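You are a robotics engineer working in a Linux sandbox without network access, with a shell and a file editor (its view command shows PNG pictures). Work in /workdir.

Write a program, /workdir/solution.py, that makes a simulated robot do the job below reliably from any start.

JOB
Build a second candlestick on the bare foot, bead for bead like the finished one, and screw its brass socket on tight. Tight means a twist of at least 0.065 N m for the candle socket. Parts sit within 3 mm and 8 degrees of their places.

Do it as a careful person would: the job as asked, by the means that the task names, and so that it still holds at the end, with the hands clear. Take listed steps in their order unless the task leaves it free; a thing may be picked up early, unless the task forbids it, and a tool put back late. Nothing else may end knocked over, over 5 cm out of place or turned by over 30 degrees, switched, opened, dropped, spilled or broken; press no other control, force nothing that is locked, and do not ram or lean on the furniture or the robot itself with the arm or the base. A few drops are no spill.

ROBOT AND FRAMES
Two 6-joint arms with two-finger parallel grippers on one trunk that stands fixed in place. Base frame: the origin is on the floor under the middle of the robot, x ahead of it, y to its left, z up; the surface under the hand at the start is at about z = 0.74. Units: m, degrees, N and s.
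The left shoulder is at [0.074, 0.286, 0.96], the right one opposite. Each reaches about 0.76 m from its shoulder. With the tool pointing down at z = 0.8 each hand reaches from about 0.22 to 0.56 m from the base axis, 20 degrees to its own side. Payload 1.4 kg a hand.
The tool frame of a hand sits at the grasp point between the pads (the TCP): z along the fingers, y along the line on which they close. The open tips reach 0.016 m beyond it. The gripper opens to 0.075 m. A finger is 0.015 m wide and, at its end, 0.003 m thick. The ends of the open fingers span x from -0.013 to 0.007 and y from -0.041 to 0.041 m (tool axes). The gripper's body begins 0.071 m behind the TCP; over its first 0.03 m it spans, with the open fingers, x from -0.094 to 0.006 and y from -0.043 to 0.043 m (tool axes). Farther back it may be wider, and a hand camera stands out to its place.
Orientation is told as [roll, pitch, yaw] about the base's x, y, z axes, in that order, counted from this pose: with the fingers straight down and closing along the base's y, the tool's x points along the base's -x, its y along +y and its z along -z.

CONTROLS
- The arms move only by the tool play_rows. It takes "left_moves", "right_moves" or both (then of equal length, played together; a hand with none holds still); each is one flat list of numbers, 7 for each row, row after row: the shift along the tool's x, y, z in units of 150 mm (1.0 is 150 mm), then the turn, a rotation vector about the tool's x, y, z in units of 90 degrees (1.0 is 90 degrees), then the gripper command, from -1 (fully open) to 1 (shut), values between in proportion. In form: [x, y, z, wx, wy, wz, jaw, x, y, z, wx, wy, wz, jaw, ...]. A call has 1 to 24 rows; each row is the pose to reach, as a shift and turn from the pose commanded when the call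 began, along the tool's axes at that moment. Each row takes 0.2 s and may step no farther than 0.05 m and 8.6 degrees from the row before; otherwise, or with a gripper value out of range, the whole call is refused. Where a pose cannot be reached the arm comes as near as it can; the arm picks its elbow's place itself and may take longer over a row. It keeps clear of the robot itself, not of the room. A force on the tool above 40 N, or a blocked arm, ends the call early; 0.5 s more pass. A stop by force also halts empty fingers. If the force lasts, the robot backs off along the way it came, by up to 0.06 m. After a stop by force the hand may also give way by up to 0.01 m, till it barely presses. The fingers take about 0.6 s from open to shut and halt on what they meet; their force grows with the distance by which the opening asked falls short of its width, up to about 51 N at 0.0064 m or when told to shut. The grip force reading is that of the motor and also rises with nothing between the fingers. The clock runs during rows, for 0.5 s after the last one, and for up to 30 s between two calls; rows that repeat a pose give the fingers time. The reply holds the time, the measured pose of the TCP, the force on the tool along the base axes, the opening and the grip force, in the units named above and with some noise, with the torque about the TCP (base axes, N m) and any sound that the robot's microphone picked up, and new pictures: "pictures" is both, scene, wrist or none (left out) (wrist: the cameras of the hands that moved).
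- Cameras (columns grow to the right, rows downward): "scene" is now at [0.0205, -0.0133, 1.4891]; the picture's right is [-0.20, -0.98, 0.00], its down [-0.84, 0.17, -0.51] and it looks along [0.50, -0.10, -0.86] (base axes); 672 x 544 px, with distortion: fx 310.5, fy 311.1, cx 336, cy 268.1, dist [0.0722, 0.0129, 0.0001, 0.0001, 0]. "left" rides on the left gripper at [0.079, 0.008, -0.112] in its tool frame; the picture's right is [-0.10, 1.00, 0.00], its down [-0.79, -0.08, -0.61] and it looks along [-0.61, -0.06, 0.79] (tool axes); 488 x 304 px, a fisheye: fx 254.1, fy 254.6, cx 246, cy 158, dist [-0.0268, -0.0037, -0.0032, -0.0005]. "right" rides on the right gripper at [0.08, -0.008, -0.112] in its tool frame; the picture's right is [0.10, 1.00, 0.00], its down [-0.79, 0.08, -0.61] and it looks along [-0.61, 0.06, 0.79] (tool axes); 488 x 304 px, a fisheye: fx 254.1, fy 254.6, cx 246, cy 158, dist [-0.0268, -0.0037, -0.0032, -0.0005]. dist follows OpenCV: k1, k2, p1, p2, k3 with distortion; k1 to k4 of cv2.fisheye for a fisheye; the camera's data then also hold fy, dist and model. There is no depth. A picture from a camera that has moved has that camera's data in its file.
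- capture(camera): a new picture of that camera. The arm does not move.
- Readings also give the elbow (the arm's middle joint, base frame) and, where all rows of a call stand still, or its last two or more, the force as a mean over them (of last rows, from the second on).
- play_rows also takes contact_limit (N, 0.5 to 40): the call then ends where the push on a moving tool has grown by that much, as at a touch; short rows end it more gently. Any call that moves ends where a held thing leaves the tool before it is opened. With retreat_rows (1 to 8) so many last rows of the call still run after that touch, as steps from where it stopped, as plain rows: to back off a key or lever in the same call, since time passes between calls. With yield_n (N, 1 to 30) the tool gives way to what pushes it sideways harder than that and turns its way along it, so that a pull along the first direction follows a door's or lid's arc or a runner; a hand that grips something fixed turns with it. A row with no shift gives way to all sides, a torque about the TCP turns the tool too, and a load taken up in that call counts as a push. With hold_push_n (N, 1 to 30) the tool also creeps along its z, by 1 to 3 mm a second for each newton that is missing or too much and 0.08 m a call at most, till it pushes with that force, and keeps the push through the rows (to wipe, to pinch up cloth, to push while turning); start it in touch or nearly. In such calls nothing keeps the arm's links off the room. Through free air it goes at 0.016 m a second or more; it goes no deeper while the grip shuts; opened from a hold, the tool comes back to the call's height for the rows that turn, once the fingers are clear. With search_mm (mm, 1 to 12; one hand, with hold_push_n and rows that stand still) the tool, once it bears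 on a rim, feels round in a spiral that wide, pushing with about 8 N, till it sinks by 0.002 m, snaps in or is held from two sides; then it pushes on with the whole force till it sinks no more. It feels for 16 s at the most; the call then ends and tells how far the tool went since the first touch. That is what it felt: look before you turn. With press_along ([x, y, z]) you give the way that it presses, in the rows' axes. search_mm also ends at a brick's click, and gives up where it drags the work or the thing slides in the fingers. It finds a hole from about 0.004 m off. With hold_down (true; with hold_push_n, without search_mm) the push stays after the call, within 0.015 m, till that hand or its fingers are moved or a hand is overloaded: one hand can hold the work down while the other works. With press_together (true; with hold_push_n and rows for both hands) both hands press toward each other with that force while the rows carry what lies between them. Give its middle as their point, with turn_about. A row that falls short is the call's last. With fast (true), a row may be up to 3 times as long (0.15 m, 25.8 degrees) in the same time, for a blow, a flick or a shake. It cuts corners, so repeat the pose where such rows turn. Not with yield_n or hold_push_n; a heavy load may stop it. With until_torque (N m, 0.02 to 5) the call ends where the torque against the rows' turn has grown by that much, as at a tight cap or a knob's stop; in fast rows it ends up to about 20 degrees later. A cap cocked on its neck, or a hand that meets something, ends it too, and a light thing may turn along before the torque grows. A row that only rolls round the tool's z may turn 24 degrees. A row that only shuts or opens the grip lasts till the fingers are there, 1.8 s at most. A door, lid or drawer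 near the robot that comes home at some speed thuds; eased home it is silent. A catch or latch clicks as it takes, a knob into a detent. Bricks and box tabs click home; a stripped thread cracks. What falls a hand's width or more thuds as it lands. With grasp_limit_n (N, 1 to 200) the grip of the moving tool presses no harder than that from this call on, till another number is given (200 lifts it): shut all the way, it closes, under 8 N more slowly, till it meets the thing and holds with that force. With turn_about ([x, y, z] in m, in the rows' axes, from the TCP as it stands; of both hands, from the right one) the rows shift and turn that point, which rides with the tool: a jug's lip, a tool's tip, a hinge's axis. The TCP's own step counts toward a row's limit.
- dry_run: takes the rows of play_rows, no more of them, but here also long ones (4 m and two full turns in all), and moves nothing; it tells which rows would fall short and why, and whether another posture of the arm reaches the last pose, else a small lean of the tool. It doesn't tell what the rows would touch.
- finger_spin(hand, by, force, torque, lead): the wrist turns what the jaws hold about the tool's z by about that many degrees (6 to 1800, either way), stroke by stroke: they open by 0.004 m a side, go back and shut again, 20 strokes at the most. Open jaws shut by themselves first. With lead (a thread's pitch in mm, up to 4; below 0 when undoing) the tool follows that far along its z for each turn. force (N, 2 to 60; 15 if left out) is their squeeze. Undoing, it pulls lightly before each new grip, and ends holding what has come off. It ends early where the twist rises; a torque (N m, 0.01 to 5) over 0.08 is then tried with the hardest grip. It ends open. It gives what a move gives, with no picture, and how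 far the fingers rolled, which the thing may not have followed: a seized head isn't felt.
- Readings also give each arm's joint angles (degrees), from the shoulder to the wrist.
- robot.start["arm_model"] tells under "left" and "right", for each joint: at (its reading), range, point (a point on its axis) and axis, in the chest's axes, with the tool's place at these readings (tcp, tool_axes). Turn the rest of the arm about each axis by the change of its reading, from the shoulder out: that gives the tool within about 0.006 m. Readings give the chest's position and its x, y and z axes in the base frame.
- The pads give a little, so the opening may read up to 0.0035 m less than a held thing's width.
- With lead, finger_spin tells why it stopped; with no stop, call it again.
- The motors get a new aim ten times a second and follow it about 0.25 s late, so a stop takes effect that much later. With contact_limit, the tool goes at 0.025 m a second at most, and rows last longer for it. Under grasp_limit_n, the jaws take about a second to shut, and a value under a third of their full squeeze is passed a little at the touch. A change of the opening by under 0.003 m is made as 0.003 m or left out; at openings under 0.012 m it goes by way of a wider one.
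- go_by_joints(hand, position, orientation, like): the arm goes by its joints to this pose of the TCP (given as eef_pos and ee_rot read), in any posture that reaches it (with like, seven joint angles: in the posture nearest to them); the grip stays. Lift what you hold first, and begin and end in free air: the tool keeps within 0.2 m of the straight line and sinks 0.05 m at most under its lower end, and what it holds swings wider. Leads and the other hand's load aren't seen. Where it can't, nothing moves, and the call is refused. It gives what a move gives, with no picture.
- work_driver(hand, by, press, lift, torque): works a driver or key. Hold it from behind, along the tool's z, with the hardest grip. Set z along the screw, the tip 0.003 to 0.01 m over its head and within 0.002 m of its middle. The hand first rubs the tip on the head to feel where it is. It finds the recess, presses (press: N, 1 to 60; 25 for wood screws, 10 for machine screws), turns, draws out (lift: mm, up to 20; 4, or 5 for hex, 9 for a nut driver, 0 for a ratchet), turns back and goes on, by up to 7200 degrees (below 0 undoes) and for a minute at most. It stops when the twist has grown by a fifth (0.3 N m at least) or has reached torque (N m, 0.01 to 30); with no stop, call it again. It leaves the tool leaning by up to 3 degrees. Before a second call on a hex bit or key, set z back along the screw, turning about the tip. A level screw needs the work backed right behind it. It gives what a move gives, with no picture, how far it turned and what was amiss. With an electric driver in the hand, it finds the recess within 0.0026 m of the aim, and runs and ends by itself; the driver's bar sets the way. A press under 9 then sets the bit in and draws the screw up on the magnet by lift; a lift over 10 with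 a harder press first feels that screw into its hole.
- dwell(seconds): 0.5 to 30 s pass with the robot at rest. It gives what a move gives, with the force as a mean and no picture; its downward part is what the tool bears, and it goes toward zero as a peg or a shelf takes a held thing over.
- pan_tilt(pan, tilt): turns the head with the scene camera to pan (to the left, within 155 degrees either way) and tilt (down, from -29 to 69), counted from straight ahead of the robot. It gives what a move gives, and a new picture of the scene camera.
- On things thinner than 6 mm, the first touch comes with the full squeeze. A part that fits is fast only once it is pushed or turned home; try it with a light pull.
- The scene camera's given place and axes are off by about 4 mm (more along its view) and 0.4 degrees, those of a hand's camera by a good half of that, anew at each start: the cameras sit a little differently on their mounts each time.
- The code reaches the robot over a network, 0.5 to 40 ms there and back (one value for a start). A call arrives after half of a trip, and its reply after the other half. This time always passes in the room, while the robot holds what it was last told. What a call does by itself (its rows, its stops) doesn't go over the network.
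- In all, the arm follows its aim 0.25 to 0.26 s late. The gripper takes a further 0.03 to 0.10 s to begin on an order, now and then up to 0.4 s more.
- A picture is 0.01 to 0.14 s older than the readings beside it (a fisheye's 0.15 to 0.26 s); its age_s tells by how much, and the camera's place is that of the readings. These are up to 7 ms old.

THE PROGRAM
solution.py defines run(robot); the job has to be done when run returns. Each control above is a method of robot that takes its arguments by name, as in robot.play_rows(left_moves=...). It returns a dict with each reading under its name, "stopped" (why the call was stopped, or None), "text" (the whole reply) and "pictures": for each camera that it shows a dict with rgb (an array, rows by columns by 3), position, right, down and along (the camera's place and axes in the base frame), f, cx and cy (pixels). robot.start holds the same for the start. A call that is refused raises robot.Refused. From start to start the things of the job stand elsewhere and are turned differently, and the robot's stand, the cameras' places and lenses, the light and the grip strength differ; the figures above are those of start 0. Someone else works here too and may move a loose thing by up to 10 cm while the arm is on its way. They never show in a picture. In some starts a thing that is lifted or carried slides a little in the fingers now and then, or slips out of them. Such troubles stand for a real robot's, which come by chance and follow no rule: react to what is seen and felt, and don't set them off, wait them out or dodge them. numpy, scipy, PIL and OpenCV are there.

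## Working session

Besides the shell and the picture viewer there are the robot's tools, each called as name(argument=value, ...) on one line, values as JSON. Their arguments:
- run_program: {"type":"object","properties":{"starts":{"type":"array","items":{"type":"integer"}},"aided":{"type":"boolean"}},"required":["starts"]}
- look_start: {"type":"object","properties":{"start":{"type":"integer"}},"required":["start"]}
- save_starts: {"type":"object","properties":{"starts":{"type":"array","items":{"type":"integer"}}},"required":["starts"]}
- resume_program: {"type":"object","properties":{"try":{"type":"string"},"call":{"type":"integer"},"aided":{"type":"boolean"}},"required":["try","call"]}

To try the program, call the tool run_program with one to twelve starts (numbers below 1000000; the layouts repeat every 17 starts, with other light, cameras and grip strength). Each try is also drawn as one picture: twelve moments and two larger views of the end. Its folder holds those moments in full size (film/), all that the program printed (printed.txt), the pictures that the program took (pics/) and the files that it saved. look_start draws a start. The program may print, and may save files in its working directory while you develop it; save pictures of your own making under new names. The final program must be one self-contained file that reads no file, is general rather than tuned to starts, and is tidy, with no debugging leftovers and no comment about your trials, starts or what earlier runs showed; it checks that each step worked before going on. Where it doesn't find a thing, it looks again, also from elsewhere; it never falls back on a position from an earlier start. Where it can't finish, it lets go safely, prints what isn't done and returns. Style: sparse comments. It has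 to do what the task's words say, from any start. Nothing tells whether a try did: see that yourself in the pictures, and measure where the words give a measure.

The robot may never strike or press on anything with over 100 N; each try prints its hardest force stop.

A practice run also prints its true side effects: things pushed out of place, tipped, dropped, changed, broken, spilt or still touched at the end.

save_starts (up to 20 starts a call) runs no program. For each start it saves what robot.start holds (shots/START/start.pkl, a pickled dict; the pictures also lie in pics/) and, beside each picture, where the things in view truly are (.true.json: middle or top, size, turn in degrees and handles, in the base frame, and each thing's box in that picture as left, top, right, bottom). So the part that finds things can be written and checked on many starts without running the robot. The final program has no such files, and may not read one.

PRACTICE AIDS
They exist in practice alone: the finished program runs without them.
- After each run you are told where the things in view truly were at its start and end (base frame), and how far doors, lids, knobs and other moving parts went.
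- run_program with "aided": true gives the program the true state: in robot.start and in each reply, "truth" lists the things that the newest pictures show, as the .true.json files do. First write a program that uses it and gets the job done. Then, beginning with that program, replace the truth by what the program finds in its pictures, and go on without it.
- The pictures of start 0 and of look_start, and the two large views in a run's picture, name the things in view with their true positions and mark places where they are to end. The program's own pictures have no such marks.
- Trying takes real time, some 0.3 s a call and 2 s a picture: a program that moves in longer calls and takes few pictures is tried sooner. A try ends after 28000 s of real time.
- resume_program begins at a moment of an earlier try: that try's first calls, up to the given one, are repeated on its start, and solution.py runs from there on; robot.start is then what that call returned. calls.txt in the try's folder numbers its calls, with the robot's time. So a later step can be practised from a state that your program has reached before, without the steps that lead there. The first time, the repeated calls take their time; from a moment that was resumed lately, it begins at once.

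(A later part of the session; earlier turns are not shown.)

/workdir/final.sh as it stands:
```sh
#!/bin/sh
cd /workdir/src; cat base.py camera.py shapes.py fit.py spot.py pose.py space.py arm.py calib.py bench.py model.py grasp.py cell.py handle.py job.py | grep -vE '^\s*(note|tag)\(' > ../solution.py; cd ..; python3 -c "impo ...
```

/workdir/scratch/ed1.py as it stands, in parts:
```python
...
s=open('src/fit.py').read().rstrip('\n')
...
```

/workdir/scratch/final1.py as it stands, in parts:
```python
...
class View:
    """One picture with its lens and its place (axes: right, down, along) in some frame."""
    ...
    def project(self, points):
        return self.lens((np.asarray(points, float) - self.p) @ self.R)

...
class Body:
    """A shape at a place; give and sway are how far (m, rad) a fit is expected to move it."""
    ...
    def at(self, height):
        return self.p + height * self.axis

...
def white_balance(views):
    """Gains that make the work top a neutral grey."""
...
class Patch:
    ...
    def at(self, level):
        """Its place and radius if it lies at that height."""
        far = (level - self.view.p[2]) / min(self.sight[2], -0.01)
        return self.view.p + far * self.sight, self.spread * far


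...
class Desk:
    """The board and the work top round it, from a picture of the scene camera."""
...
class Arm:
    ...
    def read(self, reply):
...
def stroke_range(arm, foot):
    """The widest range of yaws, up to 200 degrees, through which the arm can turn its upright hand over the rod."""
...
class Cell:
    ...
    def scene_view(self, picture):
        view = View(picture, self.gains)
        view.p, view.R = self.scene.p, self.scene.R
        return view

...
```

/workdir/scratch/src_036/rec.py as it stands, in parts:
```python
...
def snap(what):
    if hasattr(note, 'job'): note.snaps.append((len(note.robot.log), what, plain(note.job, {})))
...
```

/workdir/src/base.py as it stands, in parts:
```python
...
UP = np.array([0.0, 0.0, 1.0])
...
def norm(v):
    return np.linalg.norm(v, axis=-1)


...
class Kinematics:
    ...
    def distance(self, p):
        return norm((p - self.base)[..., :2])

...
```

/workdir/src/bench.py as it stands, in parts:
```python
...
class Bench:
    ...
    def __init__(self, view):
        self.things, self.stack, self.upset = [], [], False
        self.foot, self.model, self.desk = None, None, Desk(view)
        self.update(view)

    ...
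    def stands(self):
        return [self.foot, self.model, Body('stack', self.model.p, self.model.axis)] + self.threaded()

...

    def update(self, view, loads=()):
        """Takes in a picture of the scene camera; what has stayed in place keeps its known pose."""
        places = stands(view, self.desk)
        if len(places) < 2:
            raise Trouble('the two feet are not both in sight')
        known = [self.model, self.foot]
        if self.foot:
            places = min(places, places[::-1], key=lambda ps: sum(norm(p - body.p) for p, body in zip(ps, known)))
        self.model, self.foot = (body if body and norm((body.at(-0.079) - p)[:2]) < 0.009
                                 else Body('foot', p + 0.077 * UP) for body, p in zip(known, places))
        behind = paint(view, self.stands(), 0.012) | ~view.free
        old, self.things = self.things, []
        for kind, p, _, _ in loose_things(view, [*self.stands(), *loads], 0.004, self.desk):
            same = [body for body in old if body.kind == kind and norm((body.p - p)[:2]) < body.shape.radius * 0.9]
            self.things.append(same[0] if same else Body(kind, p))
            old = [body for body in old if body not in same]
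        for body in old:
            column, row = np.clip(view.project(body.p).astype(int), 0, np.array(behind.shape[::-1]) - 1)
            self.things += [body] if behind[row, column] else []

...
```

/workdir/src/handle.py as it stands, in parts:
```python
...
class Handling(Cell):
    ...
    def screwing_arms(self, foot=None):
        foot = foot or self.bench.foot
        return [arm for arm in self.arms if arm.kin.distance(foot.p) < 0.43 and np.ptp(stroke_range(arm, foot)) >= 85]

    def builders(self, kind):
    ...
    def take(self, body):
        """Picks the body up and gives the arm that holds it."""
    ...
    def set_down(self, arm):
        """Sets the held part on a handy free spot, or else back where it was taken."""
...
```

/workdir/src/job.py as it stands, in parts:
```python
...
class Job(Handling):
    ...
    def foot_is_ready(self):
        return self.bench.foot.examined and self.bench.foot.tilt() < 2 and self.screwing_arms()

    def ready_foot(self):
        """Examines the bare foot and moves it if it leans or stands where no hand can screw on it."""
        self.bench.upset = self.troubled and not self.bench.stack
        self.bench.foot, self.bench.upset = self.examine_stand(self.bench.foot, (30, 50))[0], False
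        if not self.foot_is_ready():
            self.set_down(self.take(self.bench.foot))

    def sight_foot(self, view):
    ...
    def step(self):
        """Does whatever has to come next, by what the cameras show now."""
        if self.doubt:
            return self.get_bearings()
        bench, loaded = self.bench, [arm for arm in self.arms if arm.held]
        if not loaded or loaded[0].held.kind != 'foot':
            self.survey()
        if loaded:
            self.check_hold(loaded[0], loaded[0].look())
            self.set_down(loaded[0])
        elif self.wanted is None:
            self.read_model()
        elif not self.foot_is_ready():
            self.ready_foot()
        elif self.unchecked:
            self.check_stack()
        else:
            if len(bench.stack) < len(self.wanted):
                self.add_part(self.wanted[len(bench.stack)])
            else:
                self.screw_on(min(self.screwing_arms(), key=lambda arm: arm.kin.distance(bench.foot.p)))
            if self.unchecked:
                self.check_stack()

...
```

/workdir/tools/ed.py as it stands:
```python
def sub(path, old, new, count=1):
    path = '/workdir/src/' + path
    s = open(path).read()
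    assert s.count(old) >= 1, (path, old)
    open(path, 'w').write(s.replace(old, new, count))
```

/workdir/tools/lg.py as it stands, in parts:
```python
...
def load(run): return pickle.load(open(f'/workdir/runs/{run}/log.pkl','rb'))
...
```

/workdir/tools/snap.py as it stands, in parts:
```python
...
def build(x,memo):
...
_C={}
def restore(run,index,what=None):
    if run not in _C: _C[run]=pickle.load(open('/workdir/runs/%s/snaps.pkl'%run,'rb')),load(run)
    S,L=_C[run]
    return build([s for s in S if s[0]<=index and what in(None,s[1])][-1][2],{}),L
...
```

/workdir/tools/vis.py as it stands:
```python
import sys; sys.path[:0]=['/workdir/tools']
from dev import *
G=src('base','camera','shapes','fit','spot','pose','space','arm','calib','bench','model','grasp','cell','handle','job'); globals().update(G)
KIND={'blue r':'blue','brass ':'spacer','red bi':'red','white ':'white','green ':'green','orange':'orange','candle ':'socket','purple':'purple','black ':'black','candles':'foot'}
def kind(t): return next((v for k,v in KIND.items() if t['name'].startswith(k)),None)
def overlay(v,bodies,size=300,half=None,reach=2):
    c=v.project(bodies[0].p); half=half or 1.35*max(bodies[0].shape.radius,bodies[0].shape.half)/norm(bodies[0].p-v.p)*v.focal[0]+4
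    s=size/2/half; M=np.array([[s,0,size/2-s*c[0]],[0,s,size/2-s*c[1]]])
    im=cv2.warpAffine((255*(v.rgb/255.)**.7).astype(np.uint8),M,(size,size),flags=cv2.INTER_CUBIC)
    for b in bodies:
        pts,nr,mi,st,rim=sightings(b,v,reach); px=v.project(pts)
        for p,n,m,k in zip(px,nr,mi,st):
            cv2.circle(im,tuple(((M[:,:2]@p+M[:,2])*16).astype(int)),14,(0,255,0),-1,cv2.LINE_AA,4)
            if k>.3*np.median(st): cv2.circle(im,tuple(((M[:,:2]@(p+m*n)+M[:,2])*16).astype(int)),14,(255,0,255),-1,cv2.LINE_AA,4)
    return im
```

run_program(starts=[1000,1001,1002,1003,1004,1005,1006,1007,1008,1009,1010,1011])

```text
start 1000: the program ran to its end; ended at 1381 s after 580 calls; force stops 0; side effects: none; picture: runs/037_start1000/film.png
truly, at the start (base frame, m): candlestick foot middle [0.576, -0.045, 0.834], turned 79.0 degrees; blue round bead middle [0.277, -0.207, 0.757], turned 83.0 degrees; brass spacer bead middle [0.396, 0.109, 0.755], turned 121.0 degrees; red bicone bead middle [0.398, -0.04, 0.762], turned 155.0 degrees; white disc bead middle [0.381, -0.174, 0.756], turned 102.0 degrees; green barrel bead middle [0.475, -0.215, 0.764], turned 85.0 degrees; brass spacer bead middle [0.442, -0.152, 0.755], turned -85.0 degrees; orange round bead middle [0.577, -0.229, 0.761], turned 69.0 degrees; candle socket middle [0.508, -0.161, 0.769], turned -68.0 degrees; purple round bead middle [0.421, -0.284, 0.764], turned -88.0 degrees; blue project board middle [0.473, -0.07, 0.745], turned -88.0 degrees; black barrel bead middle [0.47, 0.03, 0.764], turned -88.0 degrees; finished candlestick middle [0.518, 0.122, 0.848], turned -88.0 degrees
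truly, at the end (base frame, m): candlestick foot middle [0.299, 0.098, 0.824], turned 101.0 degrees; blue round bead middle [0.299, 0.098, 0.776], turned 174.0 degrees; brass spacer bead middle [0.298, 0.098, 0.795], turned 109.0 degrees; red bicone bead middle [0.299, 0.097, 0.813], turned -141.0 degrees; white disc bead middle [0.298, 0.097, 0.831], turned 136.0 degrees; green barrel bead middle [0.299, 0.097, 0.851], turned 81.0 degrees; brass spacer bead middle [0.299, 0.098, 0.87], turned -38.0 degrees; orange round bead middle [0.299, 0.098, 0.887], turned 89.0 degrees; candle socket middle [0.299, 0.098, 0.917], turned 3.0 degrees; purple round bead middle [0.421, -0.284, 0.764], turned -88.0 degrees
Setback: the left arm was stopped: stopped in row 7 (left hand): the held thing left the tool.
The candlestick is built and its socket is tight.

start 1001: the program ran to its end; ended at 1411 s after 610 calls; force stops 0; side effects: none; picture: runs/037_start1001/film.png
truly, at the start (base frame, m): candlestick foot middle [0.597, 0.08, 0.834], turned 90.0 degrees; blue round bead middle [0.36, 0.261, 0.754], turned -57.0 degrees; brass spacer bead middle [0.401, 0.137, 0.751], turned 135.0 degrees; red bicone bead middle [0.395, 0.026, 0.752], turned -148.0 degrees; white disc bead middle [0.427, 0.204, 0.756], turned -113.0 degrees; green barrel bead middle [0.608, -0.134, 0.764], turned -14.0 degrees; brass spacer bead middle [0.582, 0.159, 0.755], turned 60.0 degrees; orange round bead middle [0.461, 0.05, 0.761], turned 21.0 degrees; candle socket middle [0.517, -0.134, 0.769], turned -128.0 degrees; black barrel bead middle [0.515, 0.147, 0.764], turned -90.0 degrees; finished candlestick middle [0.567, 0.237, 0.848], turned -90.0 degrees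; purple round bead middle [0.455, -0.165, 0.764], turned -90.0 degrees; blue project board middle [0.515, 0.047, 0.745], turned -90.0 degrees
truly, at the end (base frame, m): candlestick foot middle [0.362, -0.253, 0.824], turned 47.0 degrees; blue round bead middle [0.362, -0.252, 0.776], turned -142.0 degrees; brass spacer bead middle [0.362, -0.252, 0.795], turned 125.0 degrees; red bicone bead middle [0.362, -0.252, 0.813], turned -148.0 degrees; white disc bead middle [0.361, -0.253, 0.831], turned -165.0 degrees; green barrel bead middle [0.361, -0.252, 0.851], turned 55.0 degrees; brass spacer bead middle [0.361, -0.252, 0.87], turned -127.0 degrees; orange round bead middle [0.361, -0.253, 0.887], turned 95.0 degrees; candle socket middle [0.362, -0.253, 0.917], turned -53.0 degrees; purple round bead middle [0.455, -0.165, 0.764], turned -90.0 degrees
The candlestick is built and its socket is tight.

start 1002: the program ran to its end; ended at 1348 s after 567 calls; force stops 0; side effects: none; picture: runs/037_start1002/film.png
truly, at the start (base frame, m): candlestick foot middle [0.412, -0.091, 0.834], turned -89.0 degrees; blue round bead middle [0.469, -0.272, 0.764], turned 152.0 degrees; brass spacer bead middle [0.256, 0.126, 0.753], turned 50.0 degrees; red bicone bead middle [0.285, -0.214, 0.762], turned -89.0 degrees; white disc bead middle [0.462, 0.008, 0.756], turned 165.0 degrees; green barrel bead middle [0.451, -0.32, 0.764], turned -180.0 degrees; brass spacer bead middle [0.263, -0.262, 0.751], turned 99.0 degrees; orange round bead middle [0.373, -0.3, 0.761], turned 30.0 degrees; candle socket middle [0.404, -0.241, 0.769], turned 18.0 degrees; finished candlestick middle [0.419, 0.099, 0.848], turned -89.0 degrees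; purple round bead middle [0.318, -0.306, 0.764], turned -89.0 degrees; black barrel bead middle [0.369, 0.008, 0.764], turned -89.0 degrees; blue project board middle [0.372, -0.092, 0.745], turned -89.0 degrees
truly, at the end (base frame, m): candlestick foot middle [0.331, -0.097, 0.834], turned -107.0 degrees; blue round bead middle [0.331, -0.098, 0.786], turned 164.0 degrees; brass spacer bead middle [0.331, -0.098, 0.805], turned -106.0 degrees; red bicone bead middle [0.33, -0.098, 0.823], turned -65.0 degrees; white disc bead middle [0.332, -0.097, 0.841], turned -177.0 degrees; green barrel bead middle [0.331, -0.098, 0.861], turned -141.0 degrees; brass spacer bead middle [0.331, -0.096, 0.88], turned 166.0 degrees; orange round bead middle [0.33, -0.097, 0.897], turned 126.0 degrees; candle socket middle [0.331, -0.097, 0.927], turned 103.0 degrees; purple round bead middle [0.318, -0.306, 0.764], turned -89.0 degrees
The candlestick is built and its socket is tight.

start 1003: the program ran to its end; ended at 1334 s after 559 calls; force stops 0; side effects: none; picture: runs/037_start1003/film.png
truly, at the start (base frame, m): candlestick foot middle [0.493, -0.074, 0.834], turned -90.0 degrees; blue round bead middle [0.481, -0.306, 0.764], turned -47.0 degrees; brass spacer bead middle [0.407, -0.035, 0.755], turned 4.0 degrees; red bicone bead middle [0.258, -0.185, 0.752], turned -60.0 degrees; white disc bead middle [0.364, 0.111, 0.756], turned -81.0 degrees; green barrel bead middle [0.299, -0.063, 0.754], turned -167.0 degrees; brass spacer bead middle [0.345, 0.057, 0.755], turned -96.0 degrees; orange round bead middle [0.346, -0.114, 0.761], turned 62.0 degrees; candle socket middle [0.533, -0.222, 0.761], turned 115.0 degrees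; black barrel bead middle [0.422, 0.004, 0.764], turned -92.0 degrees; finished candlestick middle [0.477, 0.092, 0.848], turned -92.0 degrees; blue project board middle [0.418, -0.096, 0.745], turned -92.0 degrees; purple round bead middle [0.349, -0.306, 0.764], turned -92.0 degrees
truly, at the end (base frame, m): candlestick foot middle [0.258, 0.152, 0.824], turned -57.0 degrees; blue round bead middle [0.257, 0.153, 0.776], turned 14.0 degrees; brass spacer bead middle [0.258, 0.152, 0.87], turned 79.0 degrees; red bicone bead middle [0.258, 0.151, 0.813], turned -146.0 degrees; white disc bead middle [0.258, 0.152, 0.831], turned -42.0 degrees; green barrel bead middle [0.257, 0.151, 0.851], turned 145.0 degrees; brass spacer bead middle [0.257, 0.153, 0.795], turned -100.0 degrees; orange round bead middle [0.258, 0.152, 0.887], turned 172.0 degrees; candle socket middle [0.258, 0.152, 0.917], turned -108.0 degrees; purple round bead middle [0.349, -0.306, 0.764], turned -92.0 degrees
The candlestick is built and its socket is tight.

start 1004: the program ran to its end; ended at 1341 s after 557 calls; force stops 0; side effects: none; picture: runs/037_start1004/film.png
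truly, at the start (base frame, m): candlestick foot middle [0.313, -0.026, 0.834], turned 1.0 degrees; blue round bead middle [0.253, 0.164, 0.757], turned 36.0 degrees; brass spacer bead middle [0.45, 0.069, 0.755], turned -16.0 degrees; red bicone bead middle [0.417, -0.187, 0.762], turned -47.0 degrees; white disc bead middle [0.362, 0.063, 0.756], turned -144.0 degrees; green barrel bead middle [0.423, -0.037, 0.764], turned 72.0 degrees; brass spacer bead middle [0.311, 0.301, 0.751], turned 162.0 degrees; orange round bead middle [0.297, -0.143, 0.751], turned -169.0 degrees; candle socket middle [0.483, -0.105, 0.769], turned -60.0 degrees; black barrel bead middle [0.415, 0.147, 0.764], turned -90.0 degrees; finished candlestick middle [0.467, 0.237, 0.848], turned -90.0 degrees; blue project board middle [0.415, 0.047, 0.745], turned -90.0 degrees; purple round bead middle [0.355, -0.165, 0.764], turned -90.0 degrees
truly, at the end (base frame, m): candlestick foot middle [0.318, -0.328, 0.824], turned -45.0 degrees; blue round bead middle [0.318, -0.328, 0.776], turned -13.0 degrees; brass spacer bead middle [0.317, -0.329, 0.87], turned -70.0 degrees; red bicone bead middle [0.317, -0.328, 0.813], turned -75.0 degrees; white disc bead middle [0.318, -0.328, 0.831], turned 95.0 degrees; green barrel bead middle [0.317, -0.329, 0.851], turned 35.0 degrees; brass spacer bead middle [0.318, -0.328, 0.795], turned -72.0 degrees; orange round bead middle [0.317, -0.328, 0.887], turned -174.0 degrees; candle socket middle [0.318, -0.328, 0.917], turned -10.0 degrees; finished candlestick middle [0.467, 0.237, 0.848], turned -90.0 degrees; purple round bead middle [0.355, -0.165, 0.764], turned -90.0 degrees
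The candlestick is built and its socket is tight.

start 1005: the program ran to its end; ended at 1336 s after 553 calls; force stops 0; side effects: none; picture: runs/037_start1005/film.png
truly, at the start (base frame, m): candlestick foot middle [0.589, 0.094, 0.834], turned -16.0 degrees; blue round bead middle [0.403, 0.119, 0.764], turned -103.0 degrees; brass spacer bead middle [0.396, 0.27, 0.755], turned 162.0 degrees; red bicone bead middle [0.499, -0.003, 0.762], turned 14.0 degrees; white disc bead middle [0.633, -0.002, 0.746], turned -108.0 degrees; green barrel bead middle [0.541, -0.241, 0.754], turned 163.0 degrees; brass spacer bead middle [0.398, 0.039, 0.755], turned 113.0 degrees; orange round bead middle [0.458, 0.273, 0.761], turned 119.0 degrees; candle socket middle [0.419, -0.077, 0.769], turned -94.0 degrees; black barrel bead middle [0.498, 0.153, 0.764], turned -88.0 degrees; finished candlestick middle [0.548, 0.245, 0.848], turned -88.0 degrees; blue project board middle [0.501, 0.053, 0.745], turned -88.0 degrees; purple round bead middle [0.447, -0.16, 0.764], turned -88.0 degrees
truly, at the end (base frame, m): candlestick foot middle [0.359, -0.241, 0.824], turned -64.0 degrees; blue round bead middle [0.359, -0.241, 0.776], turned -149.0 degrees; brass spacer bead middle [0.359, -0.24, 0.795], turned 81.0 degrees; red bicone bead middle [0.359, -0.24, 0.813], turned -17.0 degrees; white disc bead middle [0.359, -0.241, 0.831], turned 174.0 degrees; green barrel bead middle [0.359, -0.241, 0.851], turned -120.0 degrees; brass spacer bead middle [0.359, -0.241, 0.87], turned 129.0 degrees; orange round bead middle [0.358, -0.241, 0.887], turned 18.0 degrees; candle socket middle [0.359, -0.241, 0.917], turned -67.0 degrees
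The candlestick is built and its socket is tight.

start 1006: the program ran to its end; ended at 1667 s after 675 calls; force stops 0; side effects: none; picture: runs/037_start1006/film.png
truly, at the start (base frame, m): candlestick foot middle [0.461, -0.05, 0.834], turned 165.0 degrees; blue round bead middle [0.233, -0.268, 0.757], turned -100.0 degrees; brass spacer bead middle [0.368, -0.059, 0.755], turned -177.0 degrees; red bicone bead middle [0.465, -0.197, 0.762], turned -150.0 degrees; white disc bead middle [0.255, 0.069, 0.754], turned -178.0 degrees; green barrel bead middle [0.483, -0.138, 0.754], turned 37.0 degrees; brass spacer bead middle [0.252, -0.175, 0.751], turned 41.0 degrees; orange round bead middle [0.228, 0.166, 0.753], turned 152.0 degrees; candle socket middle [0.291, -0.058, 0.769], turned -152.0 degrees; purple round bead middle [0.305, -0.265, 0.764], turned -90.0 degrees; black barrel bead middle [0.365, 0.047, 0.764], turned -90.0 degrees; finished candlestick middle [0.417, 0.137, 0.848], turned -90.0 degrees; blue project board middle [0.365, -0.053, 0.745], turned -90.0 degrees
truly, at the end (base frame, m): candlestick foot middle [0.318, 0.279, 0.824], turned 176.0 degrees; blue round bead middle [0.318, 0.28, 0.776], turned 113.0 degrees; brass spacer bead middle [0.319, 0.279, 0.795], turned 132.0 degrees; red bicone bead middle [0.318, 0.28, 0.813], turned 17.0 degrees; white disc bead middle [0.319, 0.279, 0.831], turned -132.0 degrees; green barrel bead middle [0.319, 0.279, 0.851], turned 137.0 degrees; brass spacer bead middle [0.319, 0.279, 0.87], turned 69.0 degrees; orange round bead middle [0.319, 0.279, 0.887], turned -152.0 degrees; candle socket middle [0.318, 0.279, 0.917], turned -48.0 degrees; purple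 round bead middle [0.305, -0.265, 0.764], turned -90.0 degrees; finished candlestick middle [0.417, 0.137, 0.848], turned -90.0 degrees
The candlestick is built and its socket is tight.

start 1007: the program ran to its end; ended at 2320 s after 945 calls; force stops 0; side effects: none; picture: runs/037_start1007/film.png
truly, at the start (base frame, m): candlestick foot middle [0.504, 0.039, 0.834], turned -90.0 degrees; blue round bead middle [0.518, -0.078, 0.764], turned 4.0 degrees; brass spacer bead middle [0.405, 0.139, 0.755], turned -90.0 degrees; red bicone bead middle [0.551, 0.125, 0.762], turned -78.0 degrees; white disc bead middle [0.353, 0.252, 0.753], turned -29.0 degrees; green barrel bead middle [0.386, -0.011, 0.764], turned 38.0 degrees; brass spacer bead middle [0.421, 0.205, 0.755], turned 85.0 degrees; orange round bead middle [0.346, 0.106, 0.751], turned 103.0 degrees; candle socket middle [0.523, -0.199, 0.769], turned -104.0 degrees; finished candlestick middle [0.517, 0.229, 0.848], turned -90.0 degrees; black barrel bead middle [0.465, 0.139, 0.764], turned -90.0 degrees; blue project board middle [0.464, 0.039, 0.745], turned -90.0 degrees; purple round bead middle [0.404, -0.173, 0.764], turned -90.0 degrees
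truly, at the end (base frame, m): candlestick foot middle [0.299, -0.234, 0.824], turned -96.0 degrees; blue round bead middle [0.298, -0.234, 0.776], turned -96.0 degrees; brass spacer bead middle [0.3, -0.234, 0.795], turned -84.0 degrees; red bicone bead middle [0.299, -0.234, 0.813], turned -155.0 degrees; white disc bead middle [0.299, -0.233, 0.831], turned -175.0 degrees; green barrel bead middle [0.298, -0.234, 0.85], turned 15.0 degrees; brass spacer bead middle [0.299, -0.234, 0.87], turned 110.0 degrees; orange round bead middle [0.346, 0.106, 0.751], turned 103.0 degrees; candle socket middle [0.523, -0.199, 0.769], turned -104.0 degrees; purple round bead middle [0.404, -0.173, 0.764], turned -90.0 degrees; finished candlestick middle [0.517, 0.229, 0.848], turned -90.0 degrees
Not done: the socket is not tight, and still to go on are orange, socket.

start 1008: the program ran to its end; ended at 1423 s after 588 calls; force stops 0; side effects: none; picture: runs/037_start1008/film.png
truly, at the start (base frame, m): candlestick foot middle [0.563, -0.009, 0.834], turned -87.0 degrees; blue round bead middle [0.409, -0.131, 0.756], turned 141.0 degrees; brass spacer bead middle [0.445, 0.243, 0.751], turned 70.0 degrees; red bicone bead middle [0.612, 0.081, 0.762], turned -87.0 degrees; white disc bead middle [0.403, 0.138, 0.753], turned 85.0 degrees; green barrel bead middle [0.478, -0.018, 0.764], turned -140.0 degrees; brass spacer bead middle [0.554, 0.08, 0.755], turned -84.0 degrees; orange round bead middle [0.471, 0.191, 0.761], turned 69.0 degrees; candle socket middle [0.566, -0.256, 0.769], turned -93.0 degrees; finished candlestick middle [0.563, 0.181, 0.848], turned -87.0 degrees; black barrel bead middle [0.517, 0.088, 0.764],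 turned -87.0 degrees; purple round bead middle [0.476, -0.227, 0.764], turned -87.0 degrees; blue project board middle [0.523, -0.011, 0.745], turned -87.0 degrees
truly, at the end (base frame, m): candlestick foot middle [0.352, -0.21, 0.824], turned -126.0 degrees; blue round bead middle [0.352, -0.211, 0.776], turned 115.0 degrees; brass spacer bead middle [0.353, -0.211, 0.795], turned -110.0 degrees; red bicone bead middle [0.353, -0.21, 0.813], turned 170.0 degrees; white disc bead middle [0.352, -0.21, 0.831], turned 71.0 degrees; green barrel bead middle [0.352, -0.21, 0.851], turned 78.0 degrees; brass spacer bead middle [0.352, -0.211, 0.87], turned -168.0 degrees; orange round bead middle [0.352, -0.211, 0.887], turned -4.0 degrees; candle socket middle [0.352, -0.21, 0.917], turned 64.0 degrees; purple round bead middle [0.476, -0.227, 0.764], turned -87.0 degrees
The candlestick is built and its socket is tight.

start 1009: the program ran to its end; ended at 1519 s after 631 calls; force stops 0; side effects: none; picture: runs/037_start1009/film.png
truly, at the start (base frame, m): candlestick foot middle [0.561, -0.064, 0.834], turned 95.0 degrees; blue round bead middle [0.413, -0.17, 0.764], turned -142.0 degrees; brass spacer bead middle [0.574, 0.015, 0.755], turned 172.0 degrees; red bicone bead middle [0.391, -0.11, 0.752], turned 171.0 degrees; white disc bead middle [0.441, 0.171, 0.754], turned -105.0 degrees; green barrel bead middle [0.475, -0.044, 0.764], turned 128.0 degrees; brass spacer bead middle [0.424, 0.028, 0.755], turned -6.0 degrees; orange round bead middle [0.58, -0.294, 0.761], turned 178.0 degrees; candle socket middle [0.527, -0.199, 0.769], turned 27.0 degrees; finished candlestick middle [0.557, 0.109, 0.848], turned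 -89.0 degrees; black barrel bead middle [0.507, 0.018, 0.764], turned -89.0 degrees; purple round bead middle [0.455, -0.295, 0.764], turned -89.0 degrees; blue project board middle [0.51, -0.082, 0.745], turned -89.0 degrees
truly, at the end (base frame, m): candlestick foot middle [0.351, 0.32, 0.824], turned 158.0 degrees; blue round bead middle [0.351, 0.321, 0.776], turned -52.0 degrees; brass spacer bead middle [0.351, 0.32, 0.87], turned -166.0 degrees; red bicone bead middle [0.351, 0.32, 0.813], turned 170.0 degrees; white disc bead middle [0.351, 0.321, 0.831], turned -31.0 degrees; green barrel bead middle [0.351, 0.32, 0.851], turned 168.0 degrees; brass spacer bead middle [0.351, 0.32, 0.795], turned 24.0 degrees; orange round bead middle [0.35, 0.32, 0.887], turned -100.0 degrees; candle socket middle [0.351, 0.32, 0.917], turned 152.0 degrees; purple round bead middle [0.455, -0.295, 0.764], turned -89.0 degrees
Setback: the white part lies badly in the fingers.
The candlestick is built and its socket is tight.

start 1010: the program ran to its end; ended at 1449 s after 610 calls; force stops 0; side effects: none; picture: runs/037_start1010/film.png
truly, at the start (base frame, m): candlestick foot middle [0.427, 0.003, 0.834], turned -169.0 degrees; blue round bead middle [0.293, -0.223, 0.754], turned 106.0 degrees; brass spacer bead middle [0.299, 0.081, 0.755], turned -31.0 degrees; red bicone bead middle [0.423, -0.219, 0.762], turned 158.0 degrees; white disc bead middle [0.298, 0.231, 0.756], turned -157.0 degrees; green barrel bead middle [0.341, 0.156, 0.764], turned -174.0 degrees; brass spacer bead middle [0.295, -0.035, 0.751], turned -122.0 degrees; orange round bead middle [0.372, -0.115, 0.761], turned 176.0 degrees; candle socket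 middle [0.533, -0.139, 0.76], turned 109.0 degrees; finished candlestick middle [0.448, 0.192, 0.848], turned -87.0 degrees; black barrel bead middle [0.402, 0.099, 0.764], turned -87.0 degrees; purple round bead middle [0.36, -0.216, 0.764], turned -87.0 degrees; blue project board middle [0.408, -0.001, 0.745], turned -87.0 degrees
truly, at the end (base frame, m): candlestick foot middle [0.306, -0.377, 0.824], turned 134.0 degrees; blue round bead middle [0.305, -0.377, 0.776], turned 77.0 degrees; brass spacer bead middle [0.306, -0.377, 0.795], turned -160.0 degrees; red bicone bead middle [0.306, -0.377, 0.813], turned 117.0 degrees; white disc bead middle [0.305, -0.377, 0.831], turned -93.0 degrees; green barrel bead middle [0.306, -0.378, 0.851], turned 125.0 degrees; brass spacer bead middle [0.306, -0.378, 0.87], turned -58.0 degrees; orange round bead middle [0.306, -0.378, 0.887], turned 134.0 degrees; candle socket middle [0.306, -0.377, 0.917], turned 150.0 degrees; purple round bead middle [0.36, -0.216, 0.764], turned -87.0 degrees; finished candlestick middle [0.448, 0.192, 0.848], turned -87.0 degrees
Setback: the white part does not go on the rod.
Setback: the white part is not on the rod.
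The candlestick is built and its socket is tight.

start 1011: the program ran to its end; ended at 1684 s after 701 calls; force stops 0; side effects: none; picture: runs/037_start1011/film.png
truly, at the start (base frame, m): candlestick foot middle [0.545, 0.097, 0.831], turned 130.0 degrees; blue round bead middle [0.344, 0.101, 0.764], turned 108.0 degrees; brass spacer bead middle [0.416, -0.095, 0.755], turned 175.0 degrees; red bicone bead middle [0.419, 0.059, 0.762], turned 0.0 degrees; white disc bead middle [0.354, 0.017, 0.756], turned -126.0 degrees; green barrel bead middle [0.397, -0.158, 0.764], turned 6.0 degrees; brass spacer bead middle [0.469, -0.209, 0.752], turned -155.0 degrees; orange round bead middle [0.26, -0.101, 0.751], turned -11.0 degrees; candle socket middle [0.515, -0.036, 0.769], turned -58.0 degrees; purple round bead middle [0.355, -0.165, 0.764], turned -90.0 degrees; black barrel bead middle [0.415, 0.147, 0.764], turned -90.0 degrees; blue project board middle [0.415, 0.047, 0.745], turned -90.0 degrees; finished candlestick middle [0.467, 0.237, 0.848], turned -90.0 degrees
truly, at the end (base frame, m): candlestick foot middle [0.294, 0.363, 0.824], turned -164.0 degrees; blue round bead middle [0.294, 0.363, 0.776], turned 130.0 degrees; brass spacer bead middle [0.294, 0.364, 0.795], turned -123.0 degrees; red bicone bead middle [0.294, 0.362, 0.813], turned 12.0 degrees; white disc bead middle [0.295, 0.363, 0.831], turned -97.0 degrees; green barrel bead middle [0.293, 0.363, 0.851], turned 85.0 degrees; brass spacer bead middle [0.294, 0.363, 0.87], turned 22.0 degrees; orange round bead middle [0.294, 0.363, 0.887], turned 65.0 degrees; candle socket middle [0.294, 0.363, 0.917], turned 61.0 degrees; finished candlestick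 middle [0.467, 0.237, 0.848], turned -90.0 degrees; purple round bead middle [0.355, -0.165, 0.764], turned -90.0 degrees
The candlestick is built and its socket is tight.
```

View /workdir/runs/037_start1007/film.png

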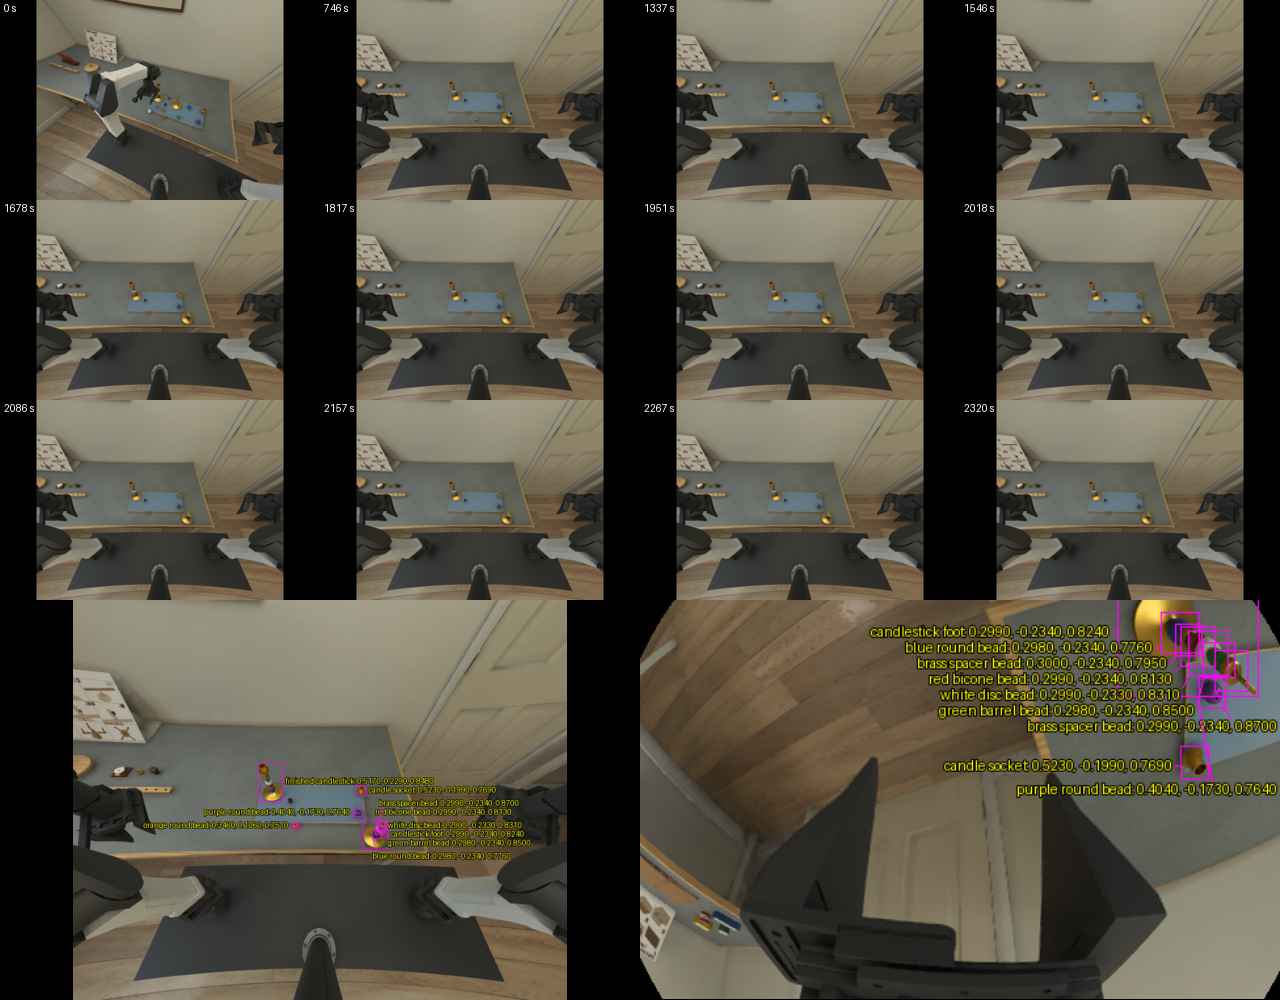

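```bash
cd /workdir; ls runs/037_start1007; head -5 runs/037_start1007/calls.txt | cut -c1-300; grep -n "grasp_limit" runs/037_start1007/calls.txt | cut -c1-160 | head -60; ls runs/037_start1007/pics | wc -l
```

```text
calls.txt
film
film.png
pics
printed.txt
solution.py
1 0.8 s go_by_joints
2 3.9 s play_rows
3 4.6 s go_by_joints
4 7.2 s play_rows
5 8.4 s pan_tilt
748
```

```bash
cd /workdir; for r in runs/037*; do echo "$r: $(uniq -c $r/printed.txt | sed 's/^ *//' | tr '\n' '|' | cut -c1-600)"; done; ls runs/037_start1007/pics | grep png | tail -30 | tr '\n' ' '; tail -30 runs/037_start1007/calls.txt | tr '\n' ';'
```

```text
runs/037_start1000: 1 Setback: the left arm was stopped: stopped in row 7 (left hand): the held thing left the tool.|1 The candlestick is built and its socket is tight.|
runs/037_start1001: 1 The candlestick is built and its socket is tight.|
runs/037_start1002: 1 The candlestick is built and its socket is tight.|
runs/037_start1003: 1 The candlestick is built and its socket is tight.|
runs/037_start1004: 1 The candlestick is built and its socket is tight.|
runs/037_start1005: 1 The candlestick is built and its socket is tight.|
runs/037_start1006: 1 The candlestick is built and its socket is tight.|
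runs/037_start1007: 1 Not done: the socket is not tight, and still to go on are orange, socket.|
runs/037_start1008: 1 The candlestick is built and its socket is tight.|
runs/037_start1009: 1 Setback: the white part lies badly in the fingers.|1 The candlestick is built and its socket is tight.|
runs/037_start1010: 1 Setback: the white part does not go on the rod.|1 Setback: the white part is not on the rod.|1 The candlestick is built and its socket is tight.|
runs/037_start1011: 1 The candlestick is built and its socket is tight.|
918_scene.png 921_right.png 923_right.png 925_scene.png 928_right.png 931_right.png 933_scene.png 936_right.png 939_right.png 941_scene.png 944_right.png 947_right.png 949_scene.png 951_right.png 954_right.png 956_scene.png 958_right.png 960_right.png 963_scene.png 965_right.png 967_right.png 969_scene.png 972_right.png 974_right.png 976_scene.png 978_right.png 981_right.png 983_scene.png 985_right.png 988_right.png 916 2244.9 s play_rows;917 2250.4 s play_rows;918 2251.1 s play_rows;919 2251.2 s capture;920 2256.4 s play_rows;921 2257.1 s play_rows;922 2262.2 s play_rows;923 2262.9 s play_rows;924 2266.8 s play_rows;925 2266.8 s capture;926 2272.3 s play_rows;927 2273.4 s play_rows;928 2274.1 s play_rows;929 2279.6 s play_rows;930 2280.3 s play_rows;931 2283.7 s play_rows;932 2283.8 s capture;933 2289.1 s play_rows;934 2289.8 s play_rows;935 2295.2 s play_rows;936 2297.0 s play_rows;937 2297.7 s play_rows;938 2302.3 s play_rows;939 2302.3 s capture;940 2307.8 s play_rows;941 2308.5 s play_rows;942 2314.2 s play_rows;943 2315.0 s play_rows;944 2315.8 s play_rows;945 2319.7 s play_rows;
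```

```bash
cd /workdir; cat > scratch/f1.py <<'E'
import sys,glob,json; sys.path.insert(0,'/workdir/tools')
from snap import *
d='runs/037_start1007/pics/'
F=sorted(glob.glob(d+'*_scene.png'))
print(len(F), open(F[1][:-3]+'json').read()[:400])
J=json.load(open(F[1][:-3]+'json'))
def pic(f):
    p=dict(J); p['rgb']=cv2.imread(f)[...,::-1]; return p
g=white_balance([View(pic(F[1]))]); desk=Desk(View(pic(F[1]),g))
for f in F[2:40]+F[-3:]:
    v=View(pic(f),g); P=stands(v,desk); print(f[-13:-10],[((p[:2]-t)*1000).round() for p in P for t in ([.299,-.234],[.517,.229]) if norm(p[:2]-t)<.05],end=' ')
im=cv2.imread(F[-1]); c=View(pic(F[-1]),g).project([.299,-.234,.76]).astype(int)
cv2.imwrite('scratch/o.png',cv2.resize(im[c[1]-45:c[1]+30,c[0]-45:c[0]+45],None,fx=7,fy=7,interpolation=cv2.INTER_CUBIC))
E
python3 scratch/f1.py
```

```text
101 {"position": [0.0236, -0.0, 1.4909], "right": [-0.0003, -1.0, 0.0], "down": [-0.8478, 0.0002, -0.5302], "along": [0.5302, -0.0001, -0.8478], "f": 246.1, "cx": 336.0, "cy": 268.1, "fy": 246.6, "dist": [0.0722, 0.0129, 0.0001, 0.0001, 0], "model": "radial", "age_s": 0.026}
066 [array([-3.,  1.])] 074 [array([-3.,  1.])] 105 [array([-3.,  1.]), array([-10.,   5.])] 114 [array([-3.,  1.]), array([-10.,   5.])] 152 [array([-3.,  1.]), array([-7.,  5.])] 188 [array([-3.,  1.]), array([-7.,  5.])] 214 [array([-3.,  1.]), array([-7.,  5.])] 250 [array([-3.,  1.]), array([-10.,   8.])] 278 [array([-3.,  1.]), array([-10.,   8.])] 312 [array([-3.,  1.]), array([-10.,   8.])] 339 [array([-10.,   8.]), array([-3.,  1.])] 359 [array([-10.,   8.]), array([-3.,  1.])] 389 [array([-3.,  1.]), array([-10.,   8.])] 395 [array([-3.,  1.]), array([-10.,   8.])] 401 [array([-3.,  1.]), array([-10.,   8.])] 408 [array([-3.,  1.]), array([-10.,   8.])] 416 [array([-3.,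  1.]), array([-10.,   8.])] 424 [array([-3.,  1.]), array([-10.,   8.])] 430 [array([-3.,  1.]), array([-10.,   8.])] 436 [array([-3.,  1.]), array([-10.,   8.])] 443 [array([-3.,  1.]), array([-10.,   8.])] 450 [array([-3.,  1.]), array([-10.,   8.])] 457 [array([-3.,  1.]), array([-10.,   8.])] 463 [array([-3.,  1.]), array([-10.,   8.])] 470 [array([-3.,  1.]), array([-10.,   8.])] 478 [array([-3.,  1.]), array([-10.,   8.])] 485 [array([-3.,  1.]), array([-10.,   8.])] 492 [array([-3.,  1.]), array([-10.,   8.])] 499 [array([-3.,  1.]), array([-10.,   8.])] 506 [array([-3.,  1.]), array([-10.,   8.])] 514 [array([-3.,  1.]), array([-10.,   8.])] 522 [array([-3.,  1.]), array([-10.,   8.])] 529 [array([-3.,  1.]), array([-10.,   8.])] 536 [array([-3.,  1.]), array([-10.,   8.])] 542 [array([-3.,  1.]), array([-10.,   8.])] 550 [array([-3.,  1.]), array([-10.,   8.])] 558 [array([-3.,  1.]), array([-10.,   8.])] 565 [array([-3.,  1.]), array([-10.,   8.])] 969 [array([-3.,  1.]), array([-10.,   8.])] 976 [array([-3.,  1.]), array([-10.,   8.])] 983 [array([-3.,  1.]), array([-10.,   8.])] 
```

```bash
cd /workdir; cat > scratch/f2.py <<'E'
import sys,glob,os; sys.path.insert(0,'/workdir/tools')
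from snap import *
import snap
for d in sorted(glob.glob('runs/03[145]*')):
    run=os.path.basename(d); snap._C.clear()
    job,L=restore(run,10000); S=snap._C[run][0]; out=[]; last=None; jump=0
    for i,x in enumerate(L):
        if x[0]=='capture':
            j=[s for s in S if s[0]<=i]
            if not j or i<60: continue
            job=build(j[-1][2],{}); b=job.bench
            if b is None: continue
            v=job.scene_view(x[2]['pictures']['scene']); P=np.array(stands(v,b.desk))
            if len(P)<2: continue
            e=[norm((P-s.at(-.079))[:,:2]).min()*1000 if s.examined and (s is b.model or b.stack) else 0 for s in (b.model,b.foot)]
            out.append(e+[not b.model.examined])
    o=np.array(out); print(run[-3:],int(job.scene.focal[0]),o[:,:2].max(0).round(0),int(o[:,2].sum()),end=' | ')
E
python3 scratch/f2.py
```

```text
303 275 [6. 8.] 0 | 304 338 [4. 6.] 0 | 306 313 [2. 3.] 0 | 312 251 [2. 7.] 0 | 313 246 [ 5. 10.] 0 | 314 326 [3. 8.] 0 | 315 314 [3. 4.] 0 | 316 336 [3. 4.] 0 | 320 288 [3. 6.] 0 | 321 269 [3. 5.] 0 | 322 306 [7. 5.] 0 | 323 252 [3. 4.] 0 | 324 269 [7. 5.] 0 | 325 292 [2. 8.] 0 | 326 299 [7. 8.] 0 | 327 330 [6. 6.] 0 | 328 304 [5. 7.] 0 | 329 268 [3. 6.] 0 | 330 267 [4. 7.] 0 | 331 277 [ 3. 10.] 0 | 332 278 [5. 5.] 0 | 333 246 [6. 7.] 0 | 334 267 [2. 4.] 0 | 335 258 [4. 5.] 0 | 336 247 [2. 9.] 0 | 337 326 [3. 8.] 0 | 338 300 [ 1. 10.] 0 | 339 306 [7. 3.] 0 | 340 246 [5. 4.] 0 | 341 328 [4. 8.] 0 | 342 285 [4. 6.] 0 | 343 290 [7. 8.] 0 | 
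```

```bash
cd /workdir; python3 - <<'E'
import sys; sys.path.insert(0,'/workdir/tools')
from ed import sub
sub('bench.py','''        self.model, self.foot = (body if body and norm((body.at(-0.079) - p)[:2]) < 0.009
                                 else Body('foot', p + 0.077 * UP) for body, p in zip(known, places))
''','''        self.model, self.foot = (body if body and self.has_stayed(body, p) else Body('foot', p + 0.077 * UP)
                                 for body, p in zip(known, places))
        self.places = np.array(places)
''')
sub('bench.py','''    def update(self, view, loads=()):''','''    def has_stayed(self, stand, place):
        """Whether a stand shows where it is known to be, or near there and just where it showed the last time."""
        unchanged = stand.examined and norm(self.places - place).min() < 0.005
        return norm((stand.at(-0.079) - place)[:2]) < (0.025 if unchanged else 0.01)

    def update(self, view, loads=()):''')
sub('bench.py','self.foot, self.model, self.desk = None, None, Desk(view)','self.foot, self.model, self.places, self.desk = None, None, None, Desk(view)')
sub('handle.py','''        foot = foot or self.bench.foot
        return [arm for arm in self.arms if arm.kin.distance(foot.p) < 0.43 and np.ptp(stroke_range(arm, foot)) >= 85]
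''','''        """The arms that can turn their hand well over the rod; once beads are on it, a shorter turn will do."""
        foot = foot or self.bench.foot
        spans = {arm: np.ptp(stroke_range(arm, foot)) for arm in self.arms if arm.kin.distance(foot.p) < 0.43}
        least = np.clip(max(spans.values(), default=0), 40, 85) if self.bench.stack else 85
        return [arm for arm, span in spans.items() if span >= least]
''')
sub('job.py','''    def ready_foot(self):
        """Examines the bare foot and moves it if it leans or stands where no hand can screw on it."""
''','''    def examine_foot(self):
        """Measures the foot and tells whether it stands level and where a hand can screw on it."""
''')
sub('job.py','''        if not self.foot_is_ready():
            self.set_down(self.take(self.bench.foot))
''','''        return self.foot_is_ready()
''')
sub('job.py','''        elif not self.foot_is_ready():
            self.ready_foot()
''','''        elif not (self.foot_is_ready() or self.examine_foot()):
            self.set_down(self.take(bench.foot))
''')
E
./final.sh; ./mk.sh e14; sed -n '/def step/,/def attempt/p' src/job.py; sed -n '/def foot_is_ready/,/def sight_foot/p' src/job.py
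```

```text
2132 lines; >120: 0 >130: 0 max 120
519ebcd362273159b9565ead38b90411  solution.py
    def step(self):
        """Does whatever has to come next, by what the cameras show now."""
        if self.doubt:
            return self.get_bearings()
        bench, loaded = self.bench, [arm for arm in self.arms if arm.held]
        if not loaded or loaded[0].held.kind != 'foot':
            self.survey()
        if loaded:
            self.check_hold(loaded[0], loaded[0].look())
            self.set_down(loaded[0])
        elif self.wanted is None:
            self.read_model()
        elif not (self.foot_is_ready() or self.examine_foot()):
            self.set_down(self.take(bench.foot))
        elif self.unchecked:
            self.check_stack()
        else:
            if len(bench.stack) < len(self.wanted):
                self.add_part(self.wanted[len(bench.stack)])
            else:
                self.screw_on(min(self.screwing_arms(), key=lambda arm: arm.kin.distance(bench.foot.p)))
            if self.unchecked:
                self.check_stack()

    def attempt(self, action, *arguments):
    def foot_is_ready(self):
        return self.bench.foot.examined and self.bench.foot.tilt() < 2 and self.screwing_arms()

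    def examine_foot(self):
        """Measures the foot and tells whether it stands level and where a hand can screw on it."""
        self.bench.upset = self.troubled and not self.bench.stack
        self.bench.foot, self.bench.upset = self.examine_stand(self.bench.foot, (30, 50))[0], False
        return self.foot_is_ready()

    def sight_foot(self, view):
```

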